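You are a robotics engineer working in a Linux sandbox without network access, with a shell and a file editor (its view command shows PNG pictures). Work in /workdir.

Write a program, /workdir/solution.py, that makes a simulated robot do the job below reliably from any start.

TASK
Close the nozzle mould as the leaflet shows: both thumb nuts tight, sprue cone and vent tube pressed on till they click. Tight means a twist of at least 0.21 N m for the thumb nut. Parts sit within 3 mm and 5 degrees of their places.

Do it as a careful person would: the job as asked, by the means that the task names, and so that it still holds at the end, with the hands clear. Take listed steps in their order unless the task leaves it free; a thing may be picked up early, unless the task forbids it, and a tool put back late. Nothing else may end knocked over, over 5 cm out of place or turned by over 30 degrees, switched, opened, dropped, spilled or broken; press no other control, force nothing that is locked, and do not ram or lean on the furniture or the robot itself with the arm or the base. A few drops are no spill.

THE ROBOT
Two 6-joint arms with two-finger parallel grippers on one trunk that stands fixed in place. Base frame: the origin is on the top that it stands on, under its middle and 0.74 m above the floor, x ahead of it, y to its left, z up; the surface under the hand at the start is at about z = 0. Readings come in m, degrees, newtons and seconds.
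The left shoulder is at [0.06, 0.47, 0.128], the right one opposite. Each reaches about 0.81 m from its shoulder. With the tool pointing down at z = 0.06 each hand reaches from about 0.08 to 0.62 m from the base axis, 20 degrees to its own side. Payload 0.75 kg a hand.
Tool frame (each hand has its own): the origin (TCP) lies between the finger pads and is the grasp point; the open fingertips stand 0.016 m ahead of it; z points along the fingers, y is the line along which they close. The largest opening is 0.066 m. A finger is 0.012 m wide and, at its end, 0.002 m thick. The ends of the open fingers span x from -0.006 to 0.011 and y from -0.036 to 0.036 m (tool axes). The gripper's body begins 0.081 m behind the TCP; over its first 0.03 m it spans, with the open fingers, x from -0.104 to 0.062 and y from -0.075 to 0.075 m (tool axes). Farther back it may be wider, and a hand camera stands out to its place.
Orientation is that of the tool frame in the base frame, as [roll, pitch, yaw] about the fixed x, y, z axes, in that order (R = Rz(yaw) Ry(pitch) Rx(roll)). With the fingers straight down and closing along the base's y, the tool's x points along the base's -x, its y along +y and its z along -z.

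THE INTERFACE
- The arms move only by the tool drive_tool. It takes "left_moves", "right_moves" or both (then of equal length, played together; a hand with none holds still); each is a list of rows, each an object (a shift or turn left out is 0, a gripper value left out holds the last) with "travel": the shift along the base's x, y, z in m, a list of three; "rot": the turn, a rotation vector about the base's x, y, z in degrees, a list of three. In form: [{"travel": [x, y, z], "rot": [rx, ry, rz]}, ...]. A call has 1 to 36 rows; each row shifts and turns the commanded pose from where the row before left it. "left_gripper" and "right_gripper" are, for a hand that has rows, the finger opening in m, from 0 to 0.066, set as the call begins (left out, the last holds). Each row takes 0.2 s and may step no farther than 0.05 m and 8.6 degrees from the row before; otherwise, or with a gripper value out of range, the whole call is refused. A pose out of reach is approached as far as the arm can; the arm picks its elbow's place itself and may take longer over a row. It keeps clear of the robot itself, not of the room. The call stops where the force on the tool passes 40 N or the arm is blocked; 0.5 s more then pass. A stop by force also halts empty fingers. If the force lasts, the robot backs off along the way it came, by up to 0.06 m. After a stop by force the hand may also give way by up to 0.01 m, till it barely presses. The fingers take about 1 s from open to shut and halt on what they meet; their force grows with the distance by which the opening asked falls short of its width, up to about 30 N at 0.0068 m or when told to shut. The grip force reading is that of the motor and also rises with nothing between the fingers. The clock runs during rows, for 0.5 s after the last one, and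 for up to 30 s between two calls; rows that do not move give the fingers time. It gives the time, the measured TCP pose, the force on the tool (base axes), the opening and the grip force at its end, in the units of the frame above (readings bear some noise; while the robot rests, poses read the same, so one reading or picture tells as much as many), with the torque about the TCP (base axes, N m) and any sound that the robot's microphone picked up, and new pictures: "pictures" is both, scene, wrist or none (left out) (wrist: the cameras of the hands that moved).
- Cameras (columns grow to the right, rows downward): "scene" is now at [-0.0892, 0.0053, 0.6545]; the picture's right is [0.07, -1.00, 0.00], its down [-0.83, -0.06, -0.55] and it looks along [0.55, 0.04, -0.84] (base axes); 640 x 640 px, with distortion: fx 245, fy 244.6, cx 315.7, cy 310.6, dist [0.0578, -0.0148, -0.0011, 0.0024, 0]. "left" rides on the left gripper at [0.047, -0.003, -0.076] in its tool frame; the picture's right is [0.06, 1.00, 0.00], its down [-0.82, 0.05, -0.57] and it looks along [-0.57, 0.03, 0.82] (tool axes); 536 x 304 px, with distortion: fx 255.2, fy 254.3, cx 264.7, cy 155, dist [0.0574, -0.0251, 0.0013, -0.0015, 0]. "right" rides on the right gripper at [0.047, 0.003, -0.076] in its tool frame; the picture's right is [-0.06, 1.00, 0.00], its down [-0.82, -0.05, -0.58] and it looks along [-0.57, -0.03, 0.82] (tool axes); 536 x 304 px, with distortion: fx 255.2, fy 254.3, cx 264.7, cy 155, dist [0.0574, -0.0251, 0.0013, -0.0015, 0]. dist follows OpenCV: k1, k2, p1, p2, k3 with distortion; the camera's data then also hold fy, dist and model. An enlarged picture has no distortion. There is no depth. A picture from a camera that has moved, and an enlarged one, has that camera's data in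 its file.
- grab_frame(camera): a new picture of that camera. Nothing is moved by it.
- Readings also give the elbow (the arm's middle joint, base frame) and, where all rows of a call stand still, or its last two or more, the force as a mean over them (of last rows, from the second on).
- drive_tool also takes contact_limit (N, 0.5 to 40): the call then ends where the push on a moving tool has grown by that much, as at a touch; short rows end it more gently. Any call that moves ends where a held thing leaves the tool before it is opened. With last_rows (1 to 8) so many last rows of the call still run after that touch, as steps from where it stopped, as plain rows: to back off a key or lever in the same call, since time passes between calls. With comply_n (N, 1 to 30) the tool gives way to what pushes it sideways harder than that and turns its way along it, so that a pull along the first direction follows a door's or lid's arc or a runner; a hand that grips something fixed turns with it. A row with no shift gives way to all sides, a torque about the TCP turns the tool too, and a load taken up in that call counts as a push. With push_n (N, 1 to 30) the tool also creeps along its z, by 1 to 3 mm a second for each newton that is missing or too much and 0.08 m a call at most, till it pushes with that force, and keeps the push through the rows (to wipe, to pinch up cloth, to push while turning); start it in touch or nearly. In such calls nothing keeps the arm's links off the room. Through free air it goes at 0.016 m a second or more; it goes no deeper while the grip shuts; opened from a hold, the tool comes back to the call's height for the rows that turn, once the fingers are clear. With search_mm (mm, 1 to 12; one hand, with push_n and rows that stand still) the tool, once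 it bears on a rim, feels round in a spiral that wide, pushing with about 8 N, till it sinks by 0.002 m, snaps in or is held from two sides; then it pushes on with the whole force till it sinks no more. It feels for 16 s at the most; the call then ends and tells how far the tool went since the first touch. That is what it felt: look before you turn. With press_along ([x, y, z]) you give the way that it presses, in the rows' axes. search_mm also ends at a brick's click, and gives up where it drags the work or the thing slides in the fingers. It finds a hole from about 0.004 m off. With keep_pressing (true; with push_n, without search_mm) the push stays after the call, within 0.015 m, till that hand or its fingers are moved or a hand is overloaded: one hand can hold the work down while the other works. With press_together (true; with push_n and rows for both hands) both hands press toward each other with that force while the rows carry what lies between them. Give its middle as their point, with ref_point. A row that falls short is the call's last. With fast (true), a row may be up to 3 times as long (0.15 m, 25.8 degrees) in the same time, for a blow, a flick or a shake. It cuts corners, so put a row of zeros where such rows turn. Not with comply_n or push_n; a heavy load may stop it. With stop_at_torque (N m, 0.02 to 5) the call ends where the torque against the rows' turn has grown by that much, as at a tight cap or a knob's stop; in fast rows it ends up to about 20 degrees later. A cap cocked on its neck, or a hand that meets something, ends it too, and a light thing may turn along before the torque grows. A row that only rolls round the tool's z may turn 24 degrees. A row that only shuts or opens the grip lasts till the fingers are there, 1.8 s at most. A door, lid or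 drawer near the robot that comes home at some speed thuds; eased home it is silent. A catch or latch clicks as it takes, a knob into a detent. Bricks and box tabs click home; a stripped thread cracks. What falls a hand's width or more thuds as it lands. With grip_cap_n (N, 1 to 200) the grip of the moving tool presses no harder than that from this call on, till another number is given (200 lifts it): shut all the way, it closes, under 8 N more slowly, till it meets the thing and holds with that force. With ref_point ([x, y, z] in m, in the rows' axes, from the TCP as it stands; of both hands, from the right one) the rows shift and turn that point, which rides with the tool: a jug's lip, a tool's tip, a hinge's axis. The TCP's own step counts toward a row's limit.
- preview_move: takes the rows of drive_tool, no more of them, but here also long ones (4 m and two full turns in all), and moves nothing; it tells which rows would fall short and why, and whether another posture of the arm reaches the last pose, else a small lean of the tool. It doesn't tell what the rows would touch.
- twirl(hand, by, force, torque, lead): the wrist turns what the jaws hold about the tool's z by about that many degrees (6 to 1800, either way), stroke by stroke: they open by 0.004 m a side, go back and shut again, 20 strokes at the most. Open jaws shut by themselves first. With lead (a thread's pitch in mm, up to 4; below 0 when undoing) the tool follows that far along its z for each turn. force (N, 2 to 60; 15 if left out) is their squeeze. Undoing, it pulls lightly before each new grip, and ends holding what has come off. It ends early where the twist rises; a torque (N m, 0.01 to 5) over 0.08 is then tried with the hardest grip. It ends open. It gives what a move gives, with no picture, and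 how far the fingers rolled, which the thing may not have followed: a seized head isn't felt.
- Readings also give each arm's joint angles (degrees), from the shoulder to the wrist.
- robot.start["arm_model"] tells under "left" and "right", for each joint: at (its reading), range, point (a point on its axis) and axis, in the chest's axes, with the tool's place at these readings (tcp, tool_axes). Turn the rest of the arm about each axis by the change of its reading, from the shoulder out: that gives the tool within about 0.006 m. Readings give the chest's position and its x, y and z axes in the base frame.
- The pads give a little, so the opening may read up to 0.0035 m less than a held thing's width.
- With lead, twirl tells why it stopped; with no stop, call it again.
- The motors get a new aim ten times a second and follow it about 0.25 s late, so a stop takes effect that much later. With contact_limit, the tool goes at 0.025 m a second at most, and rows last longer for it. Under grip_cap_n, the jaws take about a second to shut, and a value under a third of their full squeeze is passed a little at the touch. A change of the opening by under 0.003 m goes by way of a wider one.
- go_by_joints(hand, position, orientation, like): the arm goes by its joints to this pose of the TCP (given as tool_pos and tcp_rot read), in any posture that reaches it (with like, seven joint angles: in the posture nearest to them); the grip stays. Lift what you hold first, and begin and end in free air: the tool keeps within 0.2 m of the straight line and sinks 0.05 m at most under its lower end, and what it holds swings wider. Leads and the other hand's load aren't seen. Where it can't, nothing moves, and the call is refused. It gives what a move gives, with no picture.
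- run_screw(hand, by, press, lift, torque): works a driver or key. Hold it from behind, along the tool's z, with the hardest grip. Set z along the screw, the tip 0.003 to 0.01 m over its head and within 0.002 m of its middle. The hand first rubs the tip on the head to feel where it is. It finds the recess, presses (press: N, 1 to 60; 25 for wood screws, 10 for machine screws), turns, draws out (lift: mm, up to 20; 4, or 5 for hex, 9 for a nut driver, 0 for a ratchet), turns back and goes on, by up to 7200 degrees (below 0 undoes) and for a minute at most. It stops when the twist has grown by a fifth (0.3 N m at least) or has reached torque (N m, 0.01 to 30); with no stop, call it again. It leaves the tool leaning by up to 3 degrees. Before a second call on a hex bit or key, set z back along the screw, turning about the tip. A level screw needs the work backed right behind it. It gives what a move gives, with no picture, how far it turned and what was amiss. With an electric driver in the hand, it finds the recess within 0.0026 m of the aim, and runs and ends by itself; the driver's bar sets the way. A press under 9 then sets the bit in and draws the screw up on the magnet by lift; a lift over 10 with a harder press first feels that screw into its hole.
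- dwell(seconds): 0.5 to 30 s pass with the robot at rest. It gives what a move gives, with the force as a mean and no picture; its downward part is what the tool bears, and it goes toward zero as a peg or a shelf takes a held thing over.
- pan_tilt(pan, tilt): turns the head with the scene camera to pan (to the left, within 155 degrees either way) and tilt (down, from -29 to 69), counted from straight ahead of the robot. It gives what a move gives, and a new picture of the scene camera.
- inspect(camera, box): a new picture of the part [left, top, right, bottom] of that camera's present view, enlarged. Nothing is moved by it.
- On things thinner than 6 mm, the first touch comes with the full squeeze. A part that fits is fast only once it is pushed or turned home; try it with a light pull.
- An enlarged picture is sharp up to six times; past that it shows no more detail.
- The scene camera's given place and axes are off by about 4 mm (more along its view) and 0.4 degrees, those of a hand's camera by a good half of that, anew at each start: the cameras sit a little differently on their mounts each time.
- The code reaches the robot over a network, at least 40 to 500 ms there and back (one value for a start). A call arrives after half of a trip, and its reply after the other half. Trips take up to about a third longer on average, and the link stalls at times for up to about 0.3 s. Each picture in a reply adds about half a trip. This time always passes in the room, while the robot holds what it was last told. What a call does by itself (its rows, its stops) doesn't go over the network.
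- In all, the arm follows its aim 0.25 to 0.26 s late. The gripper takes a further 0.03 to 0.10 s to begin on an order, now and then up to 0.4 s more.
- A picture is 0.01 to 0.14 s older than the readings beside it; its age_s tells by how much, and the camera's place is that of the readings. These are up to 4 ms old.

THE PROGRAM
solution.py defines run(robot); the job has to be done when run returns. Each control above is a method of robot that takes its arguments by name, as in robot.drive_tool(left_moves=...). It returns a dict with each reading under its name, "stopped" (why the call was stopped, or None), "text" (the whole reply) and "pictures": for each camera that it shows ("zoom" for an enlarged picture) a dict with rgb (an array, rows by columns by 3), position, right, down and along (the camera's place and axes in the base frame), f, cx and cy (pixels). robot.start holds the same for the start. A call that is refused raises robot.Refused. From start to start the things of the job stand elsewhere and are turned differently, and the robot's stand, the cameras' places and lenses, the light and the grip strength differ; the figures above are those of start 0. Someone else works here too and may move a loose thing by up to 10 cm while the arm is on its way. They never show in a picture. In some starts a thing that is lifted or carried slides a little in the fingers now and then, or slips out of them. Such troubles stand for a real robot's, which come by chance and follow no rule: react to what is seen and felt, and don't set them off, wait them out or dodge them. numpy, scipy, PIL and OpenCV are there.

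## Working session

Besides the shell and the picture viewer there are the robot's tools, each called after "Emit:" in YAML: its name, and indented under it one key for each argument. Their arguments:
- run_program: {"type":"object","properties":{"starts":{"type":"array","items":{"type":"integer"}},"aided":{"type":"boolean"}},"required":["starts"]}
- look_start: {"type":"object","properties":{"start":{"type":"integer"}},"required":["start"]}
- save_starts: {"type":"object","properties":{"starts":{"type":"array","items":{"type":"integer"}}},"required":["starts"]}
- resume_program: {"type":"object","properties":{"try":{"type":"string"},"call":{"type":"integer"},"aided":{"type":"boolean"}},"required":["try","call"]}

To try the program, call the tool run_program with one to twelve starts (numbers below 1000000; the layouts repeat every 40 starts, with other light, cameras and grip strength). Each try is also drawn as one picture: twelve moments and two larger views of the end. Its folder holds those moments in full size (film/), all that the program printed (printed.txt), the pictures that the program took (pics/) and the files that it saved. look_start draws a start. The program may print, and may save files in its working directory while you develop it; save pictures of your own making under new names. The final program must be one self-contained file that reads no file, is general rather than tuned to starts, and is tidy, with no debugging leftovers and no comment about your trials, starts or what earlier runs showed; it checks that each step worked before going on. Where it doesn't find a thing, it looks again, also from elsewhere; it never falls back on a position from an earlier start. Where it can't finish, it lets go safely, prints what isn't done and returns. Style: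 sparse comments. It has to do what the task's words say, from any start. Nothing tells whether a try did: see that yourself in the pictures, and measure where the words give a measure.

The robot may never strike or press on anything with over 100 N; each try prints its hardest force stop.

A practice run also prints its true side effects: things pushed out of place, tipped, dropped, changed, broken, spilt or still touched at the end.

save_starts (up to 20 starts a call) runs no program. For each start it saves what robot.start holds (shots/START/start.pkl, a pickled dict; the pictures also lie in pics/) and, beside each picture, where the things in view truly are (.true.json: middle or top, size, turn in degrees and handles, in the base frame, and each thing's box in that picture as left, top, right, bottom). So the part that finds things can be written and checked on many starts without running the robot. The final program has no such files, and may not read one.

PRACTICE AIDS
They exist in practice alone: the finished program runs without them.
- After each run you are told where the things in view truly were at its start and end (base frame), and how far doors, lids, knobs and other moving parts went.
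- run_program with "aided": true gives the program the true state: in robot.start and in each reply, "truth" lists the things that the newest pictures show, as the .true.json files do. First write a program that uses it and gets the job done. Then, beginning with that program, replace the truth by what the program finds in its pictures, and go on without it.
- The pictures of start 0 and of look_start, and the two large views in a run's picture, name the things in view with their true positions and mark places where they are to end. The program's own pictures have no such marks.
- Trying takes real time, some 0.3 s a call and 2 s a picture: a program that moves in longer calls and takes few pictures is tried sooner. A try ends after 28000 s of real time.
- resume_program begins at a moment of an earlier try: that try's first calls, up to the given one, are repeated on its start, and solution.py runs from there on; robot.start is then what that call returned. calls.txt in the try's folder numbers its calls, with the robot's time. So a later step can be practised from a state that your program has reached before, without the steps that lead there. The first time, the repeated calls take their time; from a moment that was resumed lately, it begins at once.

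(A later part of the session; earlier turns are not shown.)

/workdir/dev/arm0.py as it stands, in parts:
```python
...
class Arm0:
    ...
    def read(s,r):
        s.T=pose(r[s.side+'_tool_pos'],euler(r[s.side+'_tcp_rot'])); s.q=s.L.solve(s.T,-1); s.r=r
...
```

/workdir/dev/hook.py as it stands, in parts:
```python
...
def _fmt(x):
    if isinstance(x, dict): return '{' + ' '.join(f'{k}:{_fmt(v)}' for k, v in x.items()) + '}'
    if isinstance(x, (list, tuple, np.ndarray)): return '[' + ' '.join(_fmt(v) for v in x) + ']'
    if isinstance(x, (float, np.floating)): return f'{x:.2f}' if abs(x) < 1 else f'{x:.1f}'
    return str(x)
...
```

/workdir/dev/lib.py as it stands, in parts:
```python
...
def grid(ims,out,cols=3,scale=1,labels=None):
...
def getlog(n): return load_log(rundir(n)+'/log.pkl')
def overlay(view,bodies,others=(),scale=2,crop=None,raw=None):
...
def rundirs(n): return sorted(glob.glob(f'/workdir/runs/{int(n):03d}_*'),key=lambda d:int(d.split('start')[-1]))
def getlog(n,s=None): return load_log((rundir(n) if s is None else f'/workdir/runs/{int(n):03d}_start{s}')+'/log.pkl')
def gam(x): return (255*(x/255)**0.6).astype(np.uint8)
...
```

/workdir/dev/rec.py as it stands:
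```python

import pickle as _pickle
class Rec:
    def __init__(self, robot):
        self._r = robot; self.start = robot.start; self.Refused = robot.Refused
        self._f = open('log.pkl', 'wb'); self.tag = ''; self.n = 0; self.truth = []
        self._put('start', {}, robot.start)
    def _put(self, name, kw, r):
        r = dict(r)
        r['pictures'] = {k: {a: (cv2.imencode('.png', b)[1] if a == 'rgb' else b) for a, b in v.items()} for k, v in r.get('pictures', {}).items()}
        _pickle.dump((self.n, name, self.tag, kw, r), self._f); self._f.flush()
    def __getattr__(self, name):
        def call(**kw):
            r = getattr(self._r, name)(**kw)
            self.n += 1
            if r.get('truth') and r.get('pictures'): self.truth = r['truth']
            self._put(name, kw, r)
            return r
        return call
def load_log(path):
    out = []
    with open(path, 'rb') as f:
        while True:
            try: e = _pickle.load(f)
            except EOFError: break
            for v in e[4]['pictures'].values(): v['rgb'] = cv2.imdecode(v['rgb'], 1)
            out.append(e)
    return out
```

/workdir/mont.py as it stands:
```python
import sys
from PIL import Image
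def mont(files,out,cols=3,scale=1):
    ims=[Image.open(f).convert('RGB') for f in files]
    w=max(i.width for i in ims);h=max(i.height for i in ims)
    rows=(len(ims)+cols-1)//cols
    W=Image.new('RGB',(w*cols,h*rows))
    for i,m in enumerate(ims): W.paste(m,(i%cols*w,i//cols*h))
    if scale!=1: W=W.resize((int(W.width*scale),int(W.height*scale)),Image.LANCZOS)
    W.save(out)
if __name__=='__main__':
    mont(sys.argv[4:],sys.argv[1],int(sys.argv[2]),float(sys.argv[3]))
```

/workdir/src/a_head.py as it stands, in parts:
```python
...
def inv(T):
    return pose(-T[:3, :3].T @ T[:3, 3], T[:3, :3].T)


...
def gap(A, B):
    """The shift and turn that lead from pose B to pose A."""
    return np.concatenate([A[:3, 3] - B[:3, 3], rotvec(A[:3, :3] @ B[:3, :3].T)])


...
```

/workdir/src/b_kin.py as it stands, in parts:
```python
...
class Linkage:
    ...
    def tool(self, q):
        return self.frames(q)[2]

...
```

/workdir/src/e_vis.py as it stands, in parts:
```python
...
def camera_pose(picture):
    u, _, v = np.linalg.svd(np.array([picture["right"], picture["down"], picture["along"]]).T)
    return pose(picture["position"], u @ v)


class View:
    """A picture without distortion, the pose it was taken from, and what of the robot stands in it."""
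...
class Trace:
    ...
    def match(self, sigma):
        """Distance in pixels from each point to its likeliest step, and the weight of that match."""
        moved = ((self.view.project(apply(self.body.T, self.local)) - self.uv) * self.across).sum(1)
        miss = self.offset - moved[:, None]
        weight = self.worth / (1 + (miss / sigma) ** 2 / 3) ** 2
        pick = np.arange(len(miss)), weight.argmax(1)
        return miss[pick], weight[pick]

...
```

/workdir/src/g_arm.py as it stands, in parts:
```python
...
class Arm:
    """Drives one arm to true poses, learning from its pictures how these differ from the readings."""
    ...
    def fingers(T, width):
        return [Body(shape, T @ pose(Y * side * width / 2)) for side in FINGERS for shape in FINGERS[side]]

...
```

```bash
cd /workdir; grep -n "=====\|TROUBLE" runs/023_start56/notes.txt | cut -c1-110 | sed -n 6,20p; awk '/===== right nut/{c++} c>=1&&c<=2' runs/023_start56/notes.txt | grep -v "  hold" | cut -c1-200 | sed -n 22,110p
```

```text
221:169 ===== lid 479.3
268:197 ===== right nut 540.8
336:248 TROUBLE right nut the fingers lost the right nut
337:253 ===== right nut 700.4
392:311 TROUBLE right nut the left arm was stopped on its way: stopped in row 7 (left hand): the held thing le
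393:316 ===== right nut 942.4
432:362 TROUBLE right nut the nut is not where it was
433:366 ===== right nut 1169.0
541:426 TROUBLE right nut the right nut does not go on
542:434 ===== right nut 1370.0
630:484 TROUBLE right nut the right nut does not go on
631:492 ===== right nut 1531.8
717:540 TROUBLE right nut the right nut does not go on
718:548 ===== right nut 1693.2
805:597 TROUBLE right nut the right nut does not go on
219   look blur 3.6 [-0.05 -0.14 0.21 0.07 -0.05 0.01] {nut:[63 0.82]} []
219 pick nut [1.4 -1.4 1.4]
220   look blur 3.6 [-0.10 -0.06 0.06 0.07 -0.04 0.00] {nut:[64 0.86]} []
220 pick nut [0.43 -1.2 -0.14]
221 gripped 29.1 29.5 23.4
222   look blur 3.6 [0.00 0.00 0.00 0.00 0.00 0.00] {} []
224   look blur 3.5 [-4.9 0.82 1.0 -0.16 0.08 -0.05] {plate:[62 0.64] lid:[107 0.60] half:[38 0.73] nut:[29 0.71] cone:[47 0.87]} [half]
225   look blur 1.9 [0.06 0.13 -0.11 -0.06 -0.01 0.00] {plate:[50 0.62] lid:[120 0.66] half:[35 0.71] nut:[22 0.63] cone:[47 0.85]} []
225 gauge [-0.67 -0.96 31.8 -0.50 0.10 0.01] aim [-0.04 -0.00 29.2] F [0.52 -1.4 2.6] []
226   look blur 1.7 [-0.18 -0.08 -0.05 0.00 0.03 0.03] {plate:[45 0.63] lid:[126 0.68] half:[38 0.78] nut:[28 0.72] cone:[49 0.89]} []
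226 gauge [0.56 -0.54 22.0 0.07 0.20 0.15] aim [-0.00 -0.04 20.2] F [0.51 -1.0 2.2] []
227   look blur 1.8 [-0.28 -0.13 0.24 0.06 0.03 0.01] {plate:[33 0.50] lid:[116 0.71] half:[45 0.87] nut:[30 0.71] cone:[48 0.84]} []
227 gauge [0.03 0.06 10.5 -0.28 0.12 0.07] aim [0.00 0.00 9.2] F [1.2 -1.9 2.1] []
228   look blur 1.5 [-0.07 0.00 0.16 0.04 0.01 0.01] {plate:[35 0.53] lid:[129 0.77] half:[40 0.77] nut:[32 0.76] cone:[52 0.91]} []
228 gauge [0.04 0.10 7.4 -0.09 0.25 0.21] aim [-0.04 -0.03 5.5] F [0.21 -0.74 7.8] []
230   look blur 3.5 [2.4 2.5 0.59 0.27 -0.11 0.02] {plate:[124 0.93] lid:[127 0.99] half:[22 1.0] nut:[75 0.97] cone:[69 0.86]} []
230 centre [-7.8 -3.3 3.8 0.07 0.06 0.33]
231   look blur 1.8 [0.40 0.20 0.16 -0.02 -0.01 -0.03] {plate:[123 0.99] lid:[95 0.86] half:[18 1.0] nut:[77 0.99] cone:[87 0.91]} []
231 centre [1.1 1.9 3.7 -0.25 0.09 0.49]
233   look blur 3.5 [-1.7 -6.1 1.1 -0.36 -0.22 -0.05] {plate:[55 0.53] lid:[150 0.91] half:[34 0.67] tube:[28 1.0] nut:[67 0.96] cone:[72 0.88]} []
233 centre [2.0 8.0 1.4 0.63 -0.34 0.16]
234   look blur 1.7 [0.16 -0.41 0.60 -0.31 -0.06 -0.03] {plate:[92 0.90] lid:[170 0.89] half:[11 1.0] tube:[40 1.0] nut:[67 0.88] cone:[53 0.88]} []
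234 centre [-1.3 -1.4 1.6 0.30 -0.57 -0.42]
236 turn 320.8 -0.04 28.5 [-9.0 6.4 -0.30] []
237   look blur 3.5 [-0.15 -1.9 0.13 -0.27 0.02 0.02] {tube:[31 1.0] cone:[46 0.88]} [plate lid half nut]
237 centre [5.0 -2.4 -1.6 -0.40 -0.58 0.97]
238   look blur 3.2 [-0.17 0.08 0.21 -0.05 -0.09 -0.01] {tube:[27 1.0] cone:[50 0.89]} [plate lid half nut]
238 centre [4.4 0.29 -2.6 0.14 -0.20 0.54]
240 turn 324.3 0.01 27.8 [-9.9 6.3 4.5] []
241   look blur 3.5 [7.3 -2.9 0.38 -0.19 -0.19 1.3] {plate:[54 0.50] lid:[190 0.95] half:[27 1.0] tube:[15 0.71] nut:[44 0.64] cone:[53 0.87]} []
241 centre [-4.6 3.3 -2.6 -0.20 -0.01 -0.38]
242   look blur 1.8 [0.55 -0.12 0.73 -0.23 -0.01 0.11] {plate:[88 0.85] lid:[167 0.91] half:[37 0.84] tube:[28 1.0] nut:[39 0.53] cone:[48 0.87]} []
242 centre [-2.5 0.50 1.6 0.21 0.07 -0.29]
244 turn 323.4 0.05 27.8 [-5.2 1.0 4.4] []
245   look blur 3.5 [1.4 -1.1 0.15 -0.23 -0.33 0.22] {tube:[31 1.0] cone:[45 0.87]} [plate lid half nut]
245 centre [9.7 -0.31 -2.5 -0.12 -0.03 2.0]
246   look blur 3.2 [0.28 0.16 -0.05 -0.05 0.01 0.02] {tube:[19 1.0] cone:[49 0.88]} [plate lid half nut]
246 centre [8.7 3.3 -1.8 0.19 -0.44 0.96]
248 TROUBLE right nut the fingers lost the right nut
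253 ===== right nut 700.4
260   look blur 3.6 [0.46 1.6 -0.12 0.66 -0.47 0.12] {tube:[20 1.0] cone:[54 0.77]} [plate lid half half nut]
262   look blur 3.5 [2.9 2.7 -1.4 0.19 -0.42 2.0] {plate:[93 0.87] lid:[128 0.78] half:[36 0.92] clip:[7 0.58]} [nut cone]
262   confirm0 0.65
262   confirm1 0.65
262   confirm2 0.65
262 CONFIRM nut [[0.65 0.27] [0.64 1.9]] [322.4 69.2 103.5] off rest 0.27 95.4 [TRUE [-4.4 -4.2 -10.5] 0]
263   guess nut [[0.50 79.6] [0.48 3.0] [0.48 0.85] [0.48 4.4] [0.48 6.0]]
265   look blur 3.5 [0.23 0.60 -0.07 0.20 -0.28 -0.08] {tube:[10 1.0] cone:[61 0.82]} [plate lid half half]
267   look blur 3.5 [0.30 3.0 1.3 0.43 0.28 -0.75] {half:[19 0.53] nut:[33 0.89] cone:[28 0.61]} [plate lid clip]
267   confirm0 0.15
267   confirm1 0.15
267   confirm2 0.15
267 CONFIRM nut [[0.15 5.8] [0.14 2.7] [0.14 82.5] [0.14 81.9]] [371.4 67.6 21.0] off rest 5.8 12.3 [TRUE [-53.4 -2.6 72.0] 0]
269   look blur 3.5 [0.38 -0.15 0.02 -0.08 -0.39 0.25] {tube:[16 0.89] cone:[14 0.58]} [plate lid half half nut]
269   guess nut [[0.42 162.9] [0.35 160.6] [0.31 161.8] [0.31 100.4] [0.31 14.2]]
269   guess nut [[0.25 144.8] [0.25 144.2] [0.23 145.2] [0.22 132.5] [0.22 179.8]]
271   look blur 3.5 [0.13 1.4 -0.71 1.1 -0.68 1.6] {plate:[104 0.73] lid:[88 0.62] half:[20 0.71] cone:[24 0.63]} [half tube nut]
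271   guess nut [[0.38 103.2] [0.36 76.4] [0.30 98.2] [0.30 93.5] [0.28 179.1]]
273   look blur 3.4 [2.9 -1.2 -0.09 -0.14 -0.26 1.4] {plate:[134 0.94] lid:[83 0.61] half:[27 0.77] cone:[22 0.73]} []
273   guess nut [[0.72 13.3] [0.71 15.8] [0.70 15.4] [0.65 10.8] [0.62 13.2]]
275   look blur 3.5 [0.00 0.00 0.00 0.00 0.00 0.00] {} [plate lid half half cone]
277   look blur 3.5 [4.1 3.6 -0.90 -0.03 -0.23 1.7] {plate:[79 0.64] lid:[106 0.67] half:[46 0.94] nut:[30 0.86] cone:[33 0.79]} [clip clip]
277   confirm0 0.56
277   confirm1 0.56
277   confirm2 0.56
277 CONFIRM nut [[0.56 1.5] [0.48 4.9] [0.29 167.2] [0.28 33.0]] [330.8 67.5 91.7] off rest 1.5 83.5 [TRUE [-12.8 -2.5 1.3] 0]
279   look blur 3.7 [-0.46 0.25 -0.08 -0.05 0.31 0.07] {plate:[48 0.62] lid:[10 0.91] clip:[15 0.71]} []
281   look blur 3.5 [0.00 0.00 0.00 0.00 0.00 0.00] {} []
283   look blur 3.6 [0.67 1.4 1.5 0.63 -0.57 0.86] {plate:[72 0.65] lid:[25 0.66] tube:[21 1.0]} [half clip]
285   look blur 3.2 [2.2 3.1 1.2 0.31 0.07 1.1] {plate:[105 0.83] lid:[121 0.70] half:[19 0.50] tube:[31 1.0] cone:[32 0.76]} []
285   guess nut [[0.32 107.1] [0.30 69.2] [0.30 113.2] [0.30 107.4] [0.29 103.1]]
287   look blur 3.2 [1.3 1.0 -1.3 0.60 -0.67 0.45] {plate:[15 0.94] cone:[33 0.70]} []
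290   look blur 3.9 [0.52 -0.28 0.17 0.03 -0.44 -0.61] {tube:[17 0.85]} []
290   guess nut [[0.43 12.3] [0.41 166.1] [0.36 123.7] [0.36 166.3] [0.32 165.9]]
292   look blur 3.7 [1.2 1.3 0.51 0.15 -0.51 -0.03] {lid:[35 0.64] half:[17 0.65] nut:[21 0.91] cone:[27 0.84]} [plate clip]
292   guess nut [[0.42 76.4] [0.42 70.4] [0.40 72.4] [0.38 89.7] [0.38 122.9]]
294   look blur 3.6 [0.82 0.60 0.28 0.33 -0.20 -0.40] {plate:[14 0.64]} []
296   look blur 4.3 [0.00 0.00 0.00 0.00 0.00 0.00] {} []
298   look blur 4.1 [0.00 0.00 0.00 0.00 0.00 0.00] {} []
299 review tube 80 0.98
300 review nut 94 0.94
301 review nut 104 0.96
302 review cone 180 0.94
305   look blur 3.5 [2.8 4.9 0.09 0.32 -0.45 0.73] {plate:[32 0.86] lid:[125 0.73] half:[37 0.65] nut:[23 0.45] cone:[38 0.78]} []
305 pick nut [-1.1 -4.9 56.1]
306   look blur 2.5 [1.2 1.9 -0.16 -0.23 -0.01 0.01] {plate:[9 0.64] lid:[160 0.86] half:[42 0.67] nut:[57 0.93] cone:[31 0.69]} []
306 pick nut [0.43 0.06 28.4]
307   look blur 2.1 [0.52 0.76 0.21 -0.03 0.12 -0.02] {plate:[16 0.76] lid:[143 0.84] nut:[69 0.95] cone:[35 0.67]} []
307 pick nut [0.57 -0.59 2.8]
```

View /workdir/runs/023_start53/film.png

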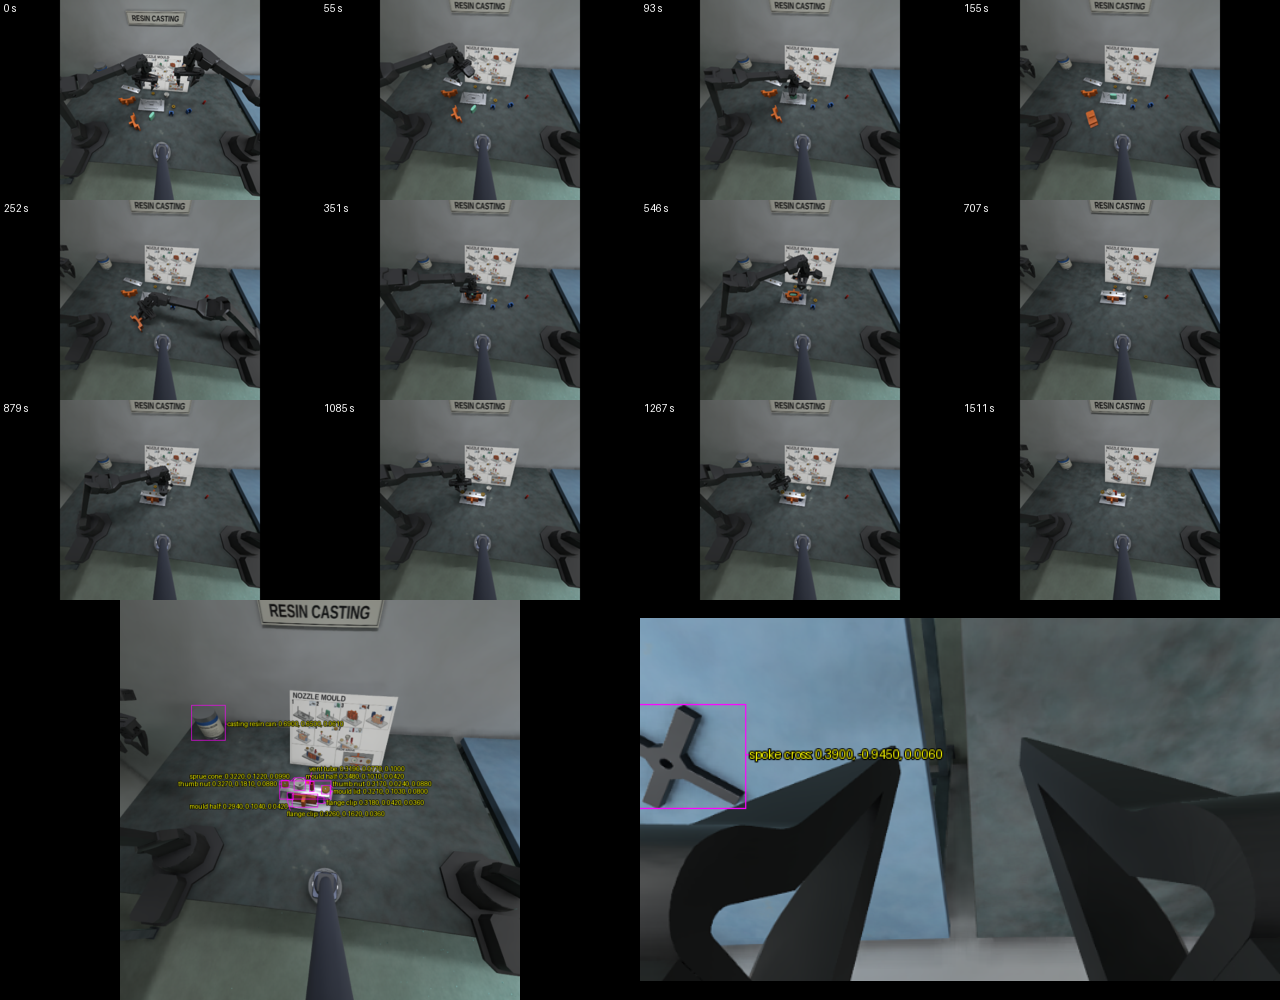

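```bash
cd /workdir && cat > dev/slide.py <<'E'
import pickle,glob,sys,re,numpy as np
np.set_printoptions(precision=1,suppress=True,linewidth=200)
def entries(d):
    with open(d+'/log.pkl','rb') as f:
        while True:
            try: yield pickle.load(f)
            except EOFError: return
def studs(r):
    t=[t for t in r.get('truth') or [] if t['name']=='mould base plate'] or [t for t in r.get('truth') or [] if t['name']=='mould lid' and abs(t['centre'][2]-0.08)<0.001]
    if not t: return None
    t=t[0]; a=np.radians(t['yaw']); u=np.array([np.cos(a),np.sin(a)])*78.5; c=np.array(t['centre'][:2])*1e3
    return np.r_[c+u,c-u],t['name'][6:]
if __name__=='__main__':
  for d in sorted(sum([glob.glob(f'runs/{x}') for x in sys.argv[2:]],[])):
    notes={}
    for l in open(d+'/notes.txt'):
        n,_,t=l.strip().partition(' ')
        if not t.startswith(' '): notes.setdefault(int(n),[]).append(t[:46])
    last=first=None; ln=0; print(d)
    for n,name,tag,kw,r in entries(d):
        s=studs(r) if r.get('pictures') else None
        if s is None: continue
        if first is None: first=s[0]
        if last is not None and np.abs(s[0]-last).max()>float(sys.argv[1]): print('  ',ln,n,s[1],s[0]-last,sum([notes.get(k,[]) for k in range(ln,n+1)],[]))
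        last,ln=s[0],n
    print('   total',last-first)
E
python3 - <<'E'
import sys; sys.path.insert(0,'/workdir/dev')
from slide import *
for e in entries('runs/023_start56'):
    if e[0]==230: print(e[4]['truth'])
E
python3 dev/slide.py 1.2 023_start56 023_start53 023_start58 023_start50 022_start79 022_start109 | cut -c1-230
```

```text
[{'name': 'oval core', 'centre': [0.331, 0.149, 0.039], 'size': [0.058, 0.026, 0.05], 'yaw': -90.0, 'tilt': 0, 'foot_top_z': [0.014, 0.064]}, {'name': 'mould half', 'centre': [0.303, 0.15, 0.042], 'size': [0.128, 0.054, 0.056], 'yaw': 90.0, 'tilt': 0, 'foot_top_z': [0.014, 0.07]}, {'name': 'flange clip', 'centre': [0.331, 0.21, 0.036], 'size': [0.023, 0.031, 0.044], 'yaw': 90.0, 'tilt': 0, 'foot_top_z': [0.014, 0.058]}, {'name': 'mould half', 'centre': [0.358, 0.15, 0.042], 'size': [0.128, 0.054, 0.056], 'yaw': -90.0, 'tilt': 0, 'foot_top_z': [0.014, 0.07]}, {'name': 'flange clip', 'centre': [0.331, 0.09, 0.036], 'size': [0.023, 0.031, 0.044], 'yaw': -90.0, 'tilt': 0, 'foot_top_z': [0.014, 0.058]}, {'name': 'mould lid', 'centre': [0.33, 0.149, 0.08], 'size': [0.19, 0.05, 0.02], 'yaw': -90.0, 'tilt': 0, 'foot_top_z': [0.07, 0.09]}, {'name': 'thumb nut', 'centre': [0.33, 0.071, 0.095], 'size': [0.03, 0.029, 0.016], 'yaw': 82.0, 'tilt': 0, 'foot_top_z': [0.087, 0.103]}, {'name': 'thumb nut', 'centre': [0.313, 0.0, 0.008], 'size': [0.03, 0.029, 0.016], 'yaw': -147.0, 'tilt': 0, 'foot_top_z': [0.0, 0.016]}, {'name': 'sprue cone', 'centre': [0.46, 0.077, 0.019], 'size': [0.042, 0.04, 0.038], 'yaw': 87.0, 'tilt': 0, 'foot_top_z': [0.0, 0.038]}, {'name': 'vent tube', 'centre': [0.174, 0.082, 0.02], 'size': [0.016, 0.015, 0.04], 'yaw': 71.0, 'tilt': 0, 'foot_top_z': [0.0, 0.04]}, {'name': 'mould base plate', 'centre': [0.33, 0.15, 0.048], 'size':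 [0.21, 0.11, 0.096], 'yaw': -90.0, 'tilt': 0, 'foot_top_z': [0.0, 0.096]}, {'name': 'leaflet', 'centre': [0.645, 0.165, 0.133], 'size': [0.42, 0.193, 0.265], 'yaw': -84.0, 'tilt': 0, 'foot_top_z': [0.0, 0.265]}]
runs/022_start109
   236 238 base plate [-3.4  0.  -0.6 -0. ] ['turn 323.8 0.04 29.0 [-2.9 2.7 -2.4] []', 'centre [-2.9 0.87 -1.5 -0.01 0.21 -0.67]']
   244 246 base plate [-1.4  0.   1.4 -0. ] ['turn 324.0 0.05 29.0 [5.8 -10.1 2.3] []', 'centre [-0.49 0.70 -1.7 0.31 0.00 -0.07]']
   291 293 base plate [ 1.4  1.  -1.4  1. ] ['centre [0.15 -0.64 -1.5 0.40 0.38 -0.20]', 'turn 324.1 -0.01 29.0 [2.1 -2.9 0.00] []', 'centre [-0.92 -0.58 -3.6 0.38 0.50 -0.05]']
   total [-4.4  1.  -1.6  1. ]
runs/022_start79
   286 288 base plate [-3.4  0.  -0.6 -0. ] ['turn 325.9 0.05 29.0 [-4.9 7.1 -1.3] []', 'centre [-2.3 0.20 0.39 -0.28 -0.05 -0.77]']
   292 294 base plate [-2.4  0.   0.4 -0. ] ['centre [0.60 -0.50 0.50 -0.38 -0.11 0.37]', 'turn 323.2 0.05 28.7 [2.4 -5.3 0.10] []', 'centre [-0.03 -0.16 -2.3 -0.28 0.03 -0.20]']
   317 319 base plate [ 1.4  1.  -1.4  1. ] ['centre [-0.56 0.53 1.4 -0.25 -0.15 -0.12]', 'turn 304.8 0.05 29.0 [4.0 -4.9 0.40] []', 'centre [-0.77 0.39 0.63 -0.22 -0.05 0.62]']
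   328 330 base plate [ 0.4 -0.  -2.4  0. ] ['centre [0.57 -0.48 -0.18 -0.24 0.18 0.94]', 'turn 324.4 0.03 28.7 [1.8 -2.0 0.60] []', 'centre [-0.14 -0.29 -1.3 -0.04 0.03 0.94]']
   total [-5.  1. -5.  1.]
runs/023_start50
   230 232 base plate [-2.4  0.   0.4 -0. ] ['centre [0.83 -0.93 -0.98 -0.02 -0.21 -0.22]', 'turn 324.2 0.02 29.0 [-2.0 2.8 -2.3] []', 'centre [-0.74 -1.1 -3.0 -0.01 -0.16 -0.39]']
   308 310 base plate [ 1.4 -0.  -1.4  0. ] ['turn 308.8 0.03 29.0 [2.8 -2.4 -2.9] []', 'centre [-0.20 0.52 0.26 -0.40 0.18 0.18]']
   total [-2.  0. -2.  0.]
runs/023_start53
   293 295 base plate [-7.1  1.1  1.1  0.9] ['turn 323.5 0.06 27.8 [1.0 -3.5 2.1] []', 'centre [-5.3 1.6 -2.6 -0.02 0.04 -1.4]']
   300 302 base plate [-2.4  1.1  0.4  0.9] ['turn 323.4 -0.00 27.7 [4.4 -9.3 0.90] []', 'centre [6.7 -2.4 0.15 -0.28 -0.87 2.5]']
   339 341 base plate [ 1.4 -0.1 -1.4  0.1] ['centre [-1.1 0.18 -0.94 -0.42 -0.27 0.57]', 'turn 323.6 -0.01 28.9 [4.0 -5.0 0.40] []', 'centre [0.22 -0.38 -1.6 -0.61 -0.59 0.74]']
   432 466 base plate [-2.4  1.1  0.4  0.9] ['turn 3.0 0.11 28.9 [-3.8 7.0 1.1] []', 'turn 3.0 0.10 28.9 [-3.8 6.7 -0.10] []', 'turn 3.0 0.12 28.9 [-4.2 8.5 -0.20] []', 'turn 3.0 0.13 28.9 [-4.6 7.9 -0.90] []', 'turn 3.0 0.11 28.9
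   total [-13.5   3.2  -2.5   2.8]
runs/023_start56
   235 237 base plate [-10.1   1.1  -1.9   0.9] ['turn 320.8 -0.04 28.5 [-9.0 6.4 -0.30] []', 'centre [5.0 -2.4 -1.6 -0.40 -0.58 0.97]']
   239 241 base plate [ 2.4 -4.1 -0.4 -3.9] ['turn 324.3 0.01 27.8 [-9.9 6.3 4.5] []', 'centre [-4.6 3.3 -2.6 -0.20 -0.01 -0.38]']
   243 245 base plate [-10.1   1.3  -1.9   0.7] ['turn 323.4 0.05 27.8 [-5.2 1.0 4.4] []', 'centre [9.7 -0.31 -2.5 -0.12 -0.03 2.0]']
   247 250 base plate [ 6.1 -5.3 -2.1 -4.7] ['TROUBLE right nut the fingers lost the right n']
   253 256 lid [-1.4  0.1  1.4 -0.1] ['===== right nut 700.4']
   257 260 base plate [ 1.4 -0.1 -1.4  0.1] []
   294 296 lid [-1.4  0.1  1.4 -0.1] []
   302 305 base plate [ 1.4 -0.1 -1.4  0.1] ['review cone 180 0.94', 'pick nut [-1.1 -4.9 56.1]']
   309 311 base plate [-4.7  1.1  0.7  0.9] ['pick nut [-0.26 -0.81 -2.1]', 'gripped 28.8 29.5 24.4', 'TROUBLE right nut the left arm was stopped on ']
   total [-16.5  -6.8  -5.5  -7.2]
runs/023_start58
   225 227 base plate [-2.4  0.   0.4 -0. ] ['centre [0.43 0.56 1.2 0.20 -0.09 0.08]', 'turn 324.4 0.03 29.2 [3.4 -7.3 3.5] []', 'centre [-0.94 0.55 -0.50 -0.05 -0.02 -0.27]']
   239 241 base plate [-2.4  0.   0.4 -0. ] ['turn 323.7 0.06 27.8 [-2.1 1.6 0.60] []', 'centre [-0.60 0.95 -1.2 0.24 0.13 -0.29]']
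   284 286 base plate [ 1.4  1.  -1.4  1. ] ['centre [0.90 -0.50 -1.8 0.03 0.01 0.61]', 'turn 324.1 0.05 28.1 [-0.50 0.30 0.20] []', 'centre [-1.0 -0.36 -3.8 0.24 0.28 0.62]']
   total [-4.4  1.  -1.6  1. ]
```

```bash
cd /workdir && cat > /tmp/t.py <<'E'
exec(open('dev/lib.py').read())
sys.path.insert(0,'dev')
from slide import entries,studs
import re
for d in rundirs(21)+rundirs(22)+rundirs(23):
    first=last=None
    for n,name,tag,kw,r in entries(d):
        if n==0:
            for v in r['pictures'].values(): v['rgb']=cv2.imdecode(v['rgb'],1)
            class R: start=r
            a=Arm(R,'left'); nom=inv(a.link.tool(a.q))@camera_pose(r['pictures']['left'])
        s=studs(r) if r.get('pictures') else None
        if s is not None and s[1]!='lid': last=s[0]; first=last if first is None else first
    F=[np.hypot(*map(float,m.groups())) for l in open(d+'/notes.txt') if (m:=re.match(r'\d+ turn \d\d\d\S* \S+ \S+ \[(\S+) (\S+)',l))]
    print(d[14:],_fmt(gap(a.mount,nom)/U),'slide',_fmt(last-first),'F',_fmt([np.median(F),max(F)]))
E
python3 /tmp/t.py; D=runs/023_start56/dbg; python3 mont.py /tmp/m.png 2 1.0 $D/224_look.jpg $D/227_look.jpg $D/231_look.jpg $D/233_look.jpg $D/234_look.jpg $D/237_look.jpg
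```

```text
021_start66 [-1.9 1.3 0.62 -0.11 -0.11 0.06] slide [-1.0 -1.0 -1.0 -1.0] F [3.5 4.8]
021_start67 [-0.08 -0.91 -2.2 0.01 -0.01 -0.01] slide [-1.0 0.00 -1.0 0.00] F [5.2 9.6]
021_start68 [-1.2 -1.2 -3.5 0.02 -0.01 0.02] slide [-1.0 0.00 -1.0 0.00] F [3.0 5.2]
021_start69 [1.6 0.74 -1.9 -0.03 0.03 0.02] slide [0.00 0.00 0.00 0.00] F [5.1 11.9]
021_start70 [-1.2 0.97 -1.4 -0.05 -0.11 -0.04] slide [0.00 0.00 0.00 0.00] F [3.1 7.9]
021_start72 [-1.6 -0.78 -3.6 -0.03 -0.00 0.05] slide [-2.4 0.01 0.37 -0.01] F [2.9 8.9]
021_start73 [-1.1 1.5 -0.82 0.00 -0.01 -0.08] slide [0.00 0.00 0.00 0.00] F [2.9 5.8]
021_start74 [1.6 0.21 -2.1 0.04 0.06 0.00] slide [-4.4 0.01 -1.6 -0.01] F [3.5 10.0]
021_start75 [-0.73 2.8 -0.02 -0.13 -0.07 0.07] slide [0.00 0.00 0.00 0.00] F [2.9 8.7]
021_start76 [0.90 0.47 2.0 0.08 0.08 -0.16] slide [0.00 0.00 0.00 0.00] F [3.3 7.1]
021_start77 [1.9 0.19 -4.1 0.01 -0.03 -0.02] slide [0.00 0.00 0.00 0.00] F [2.1 6.9]
021_start78 [1.3 -0.50 -1.4 -0.04 -0.03 -0.00] slide [-3.0 1.0 -3.0 1.0] F [3.1 7.9]
022_start40 [3.5 -1.1 -3.8 0.02 -0.01 -0.03] slide [0.00 0.00 0.00 0.00] F [1.9 11.2]
022_start41 [-3.2 -0.05 -1.1 -0.01 -0.00 0.04] slide [0.00 0.00 0.00 0.00] F [4.6 8.5]
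022_start42 [-0.40 -0.57 -0.29 0.04 -0.05 -0.07] slide [-1.0 0.00 -1.0 0.00] F [2.1 7.2]
022_start43 [-1.9 -1.3 0.31 0.06 -0.08 -0.05] slide [0.00 0.00 0.00 0.00] F [3.6 9.6]
022_start44 [0.68 -0.28 -0.50 0.02 -0.03 0.00] slide [-2.0 0.00 -2.0 0.00] F [3.0 6.6]
022_start45 [-2.5 -0.96 -1.8 0.01 -0.01 0.01] slide [0.00 0.00 0.00 0.00] F [4.0 7.0]
022_start46 [0.49 -0.25 -0.12 0.01 0.01 -0.02] slide [0.00 0.00 0.00 0.00] F [2.6 10.3]
numpy/_core/fromnumeric.py:3860: RuntimeWarning: Mean of empty slice.
  return _methods._mean(a, axis=axis, dtype=dtype,
numpy/_core/_methods.py:144: RuntimeWarning: invalid value encountered in scalar divide
  ret = ret.dtype.type(ret / rcount)
Traceback (most recent call last):
  File "/tmp/t.py", line 15, in <module>
    print(d[14:],_fmt(gap(a.mount,nom)/U),'slide',_fmt(last-first),'F',_fmt([np.median(F),max(F)]))
                                                                                          ~~~^^^
ValueError: max() iterable argument is empty
```

View /tmp/m.png

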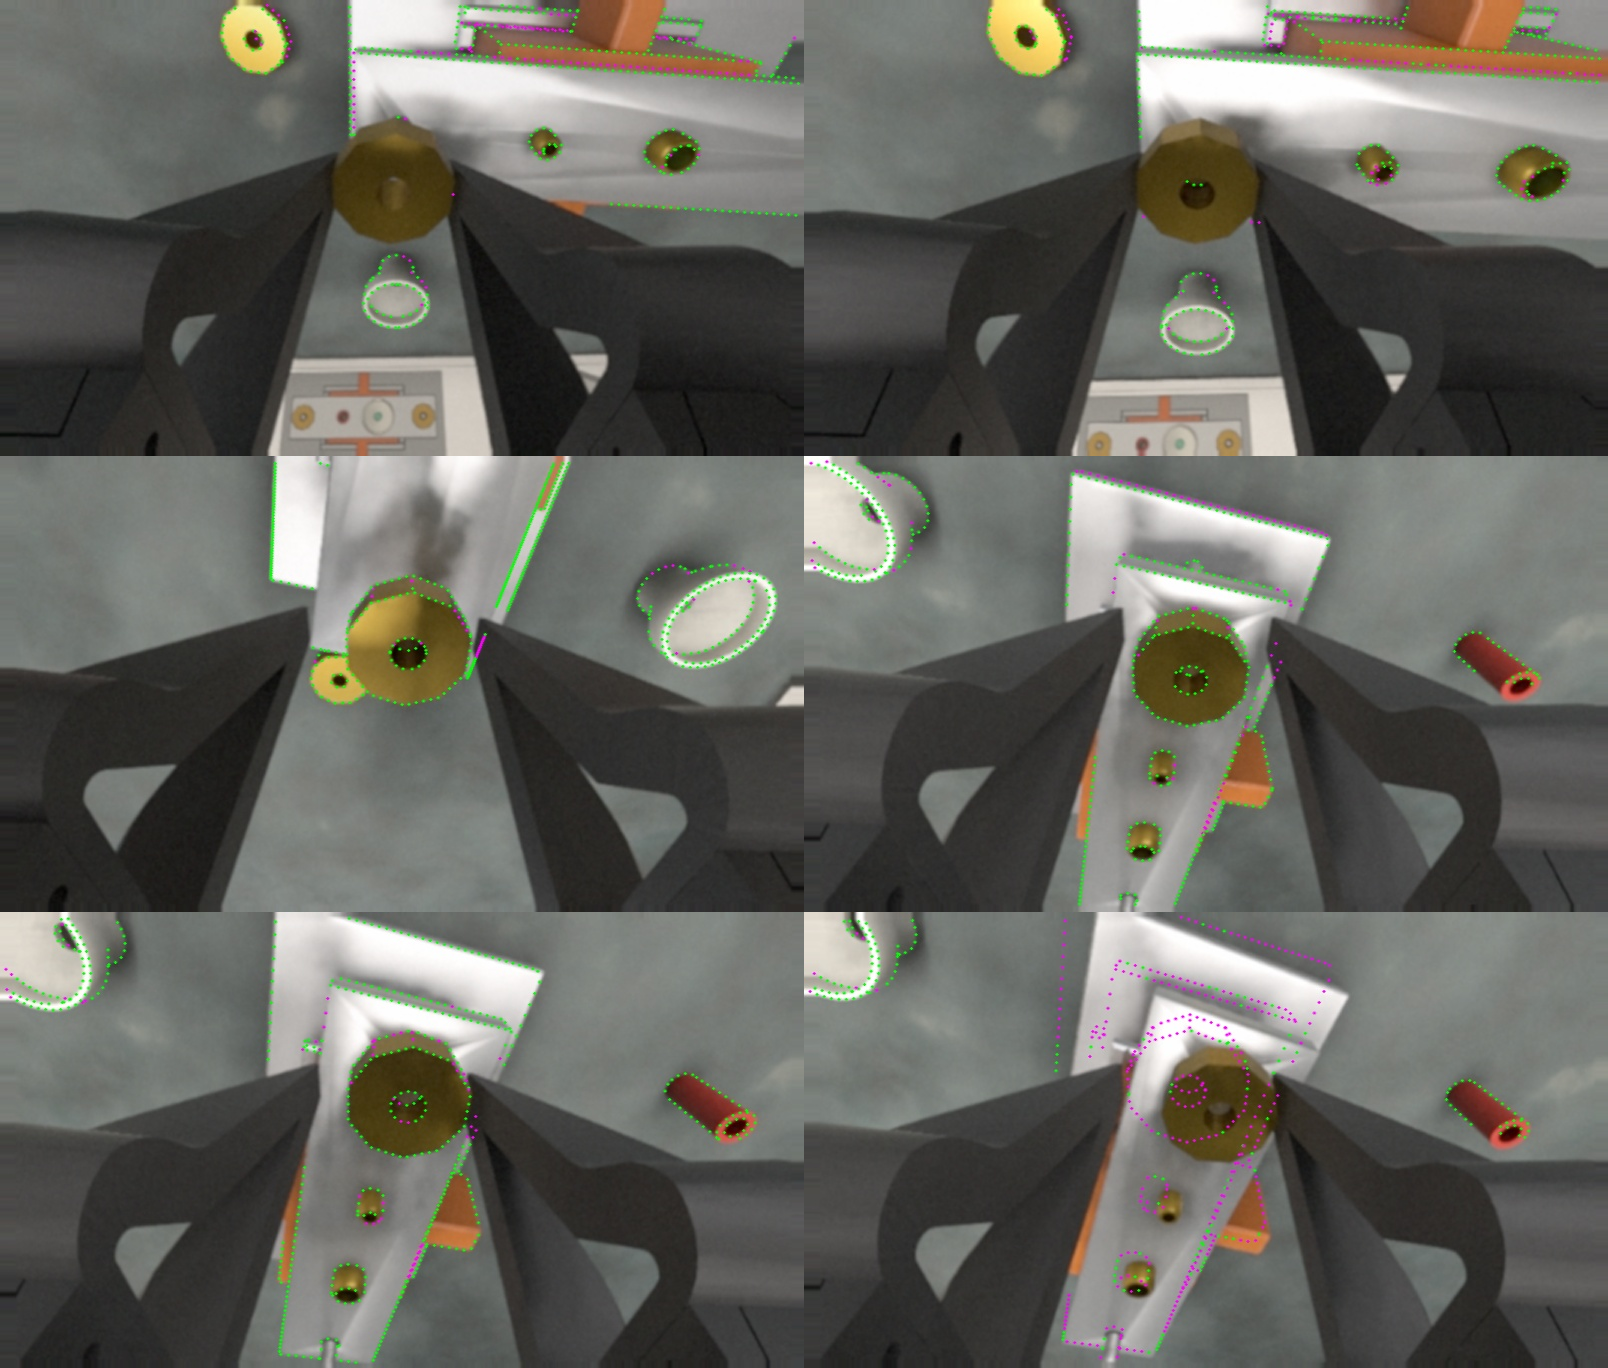

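```bash
cd /workdir && sed -i 's/rundirs(21)+rundirs(22)+rundirs(23)/rundirs(22)[8:]+rundirs(23)/' /tmp/t.py && python3 /tmp/t.py; cat > /tmp/u.py <<'E'
exec(open('dev/lib.py').read())
ims=[]
for s,ns in ((56,(0,234)),(53,(0,292))):
    L=getlog(23,s)
    class R: start=L[0][4]
    a=Arm(R,'left')
    for n in ns:
        while 'left' not in L[n][4]['pictures']: n+=1
        r=L[n][4]; v=View(r['pictures']['left'],a.mount)
        ims.append(overlay(v,a.fingers(np.eye(4),r['left_gripper_width']),[],1.5,raw=gam(v.rgb.clip(0,255))))
grid(ims,'/tmp/m.png',2)
E
python3 /tmp/u.py
```

```text
022_start48 [-1.0 -0.15 -1.3 -0.01 -0.02 0.02] slide [-1.0 0.00 -1.0 0.00] F [4.3 13.4]
022_start49 [-0.71 1.6 -2.4 -0.12 -0.03 0.04] slide [-3.4 0.01 -0.63 -0.01] F [4.0 10.2]
022_start79 [-1.6 -0.31 -2.0 -0.10 0.00 0.20] slide [-5.0 1.0 -5.0 1.0] F [4.1 8.6]
022_start109 [-0.38 -0.70 -1.6 0.02 -0.02 -0.12] slide [-4.4 1.0 -1.6 0.99] F [4.1 11.6]
023_start47 [-0.08 0.47 -1.7 0.11 -0.03 -0.19] slide [0.00 0.00 0.00 0.00] F [3.6 6.7]
023_start50 [0.32 1.7 -4.8 -0.08 -0.07 0.06] slide [-2.0 0.00 -2.0 0.00] F [4.4 7.6]
023_start51 [-0.50 0.10 -0.34 -0.04 0.01 0.02] slide [0.00 0.00 0.00 0.00] F [4.1 8.5]
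023_start52 [-2.1 -0.18 1.4 -0.01 -0.05 0.04] slide [-0.63 1.0 -3.4 0.99] F [3.5 6.1]
023_start53 [-2.0 -0.65 -2.1 0.04 -0.04 -0.04] slide [-13.5 3.2 -2.5 2.8] F [6.4 10.3]
023_start54 [-0.37 -0.72 -4.7 0.01 -0.03 -0.01] slide [-3.4 0.01 -0.63 -0.01] F [2.0 5.2]
023_start55 [0.40 0.18 -2.1 0.02 0.04 0.03] slide [0.00 -1.0 0.00 -1.0] F [4.5 9.7]
023_start56 [-0.13 -1.3 -0.26 0.03 -0.04 0.00] slide [-16.5 -6.8 -5.5 -7.2] F [11.0 11.7]
023_start57 [-0.37 0.94 -0.96 0.04 0.00 -0.14] slide [0.00 0.00 0.00 0.00] F [1.9 5.9]
023_start58 [-2.0 0.42 -1.6 0.01 0.01 -0.03] slide [-4.4 1.0 -1.6 0.99] F [2.7 8.1]
023_start59 [0.72 0.80 -2.3 -0.02 0.02 -0.04] slide [0.00 0.00 0.00 0.00] F [3.0 11.5]
023_start60 [-2.1 -1.2 -0.85 -0.02 0.01 0.15] slide [0.00 0.00 0.00 0.00] F [3.7 6.6]
```

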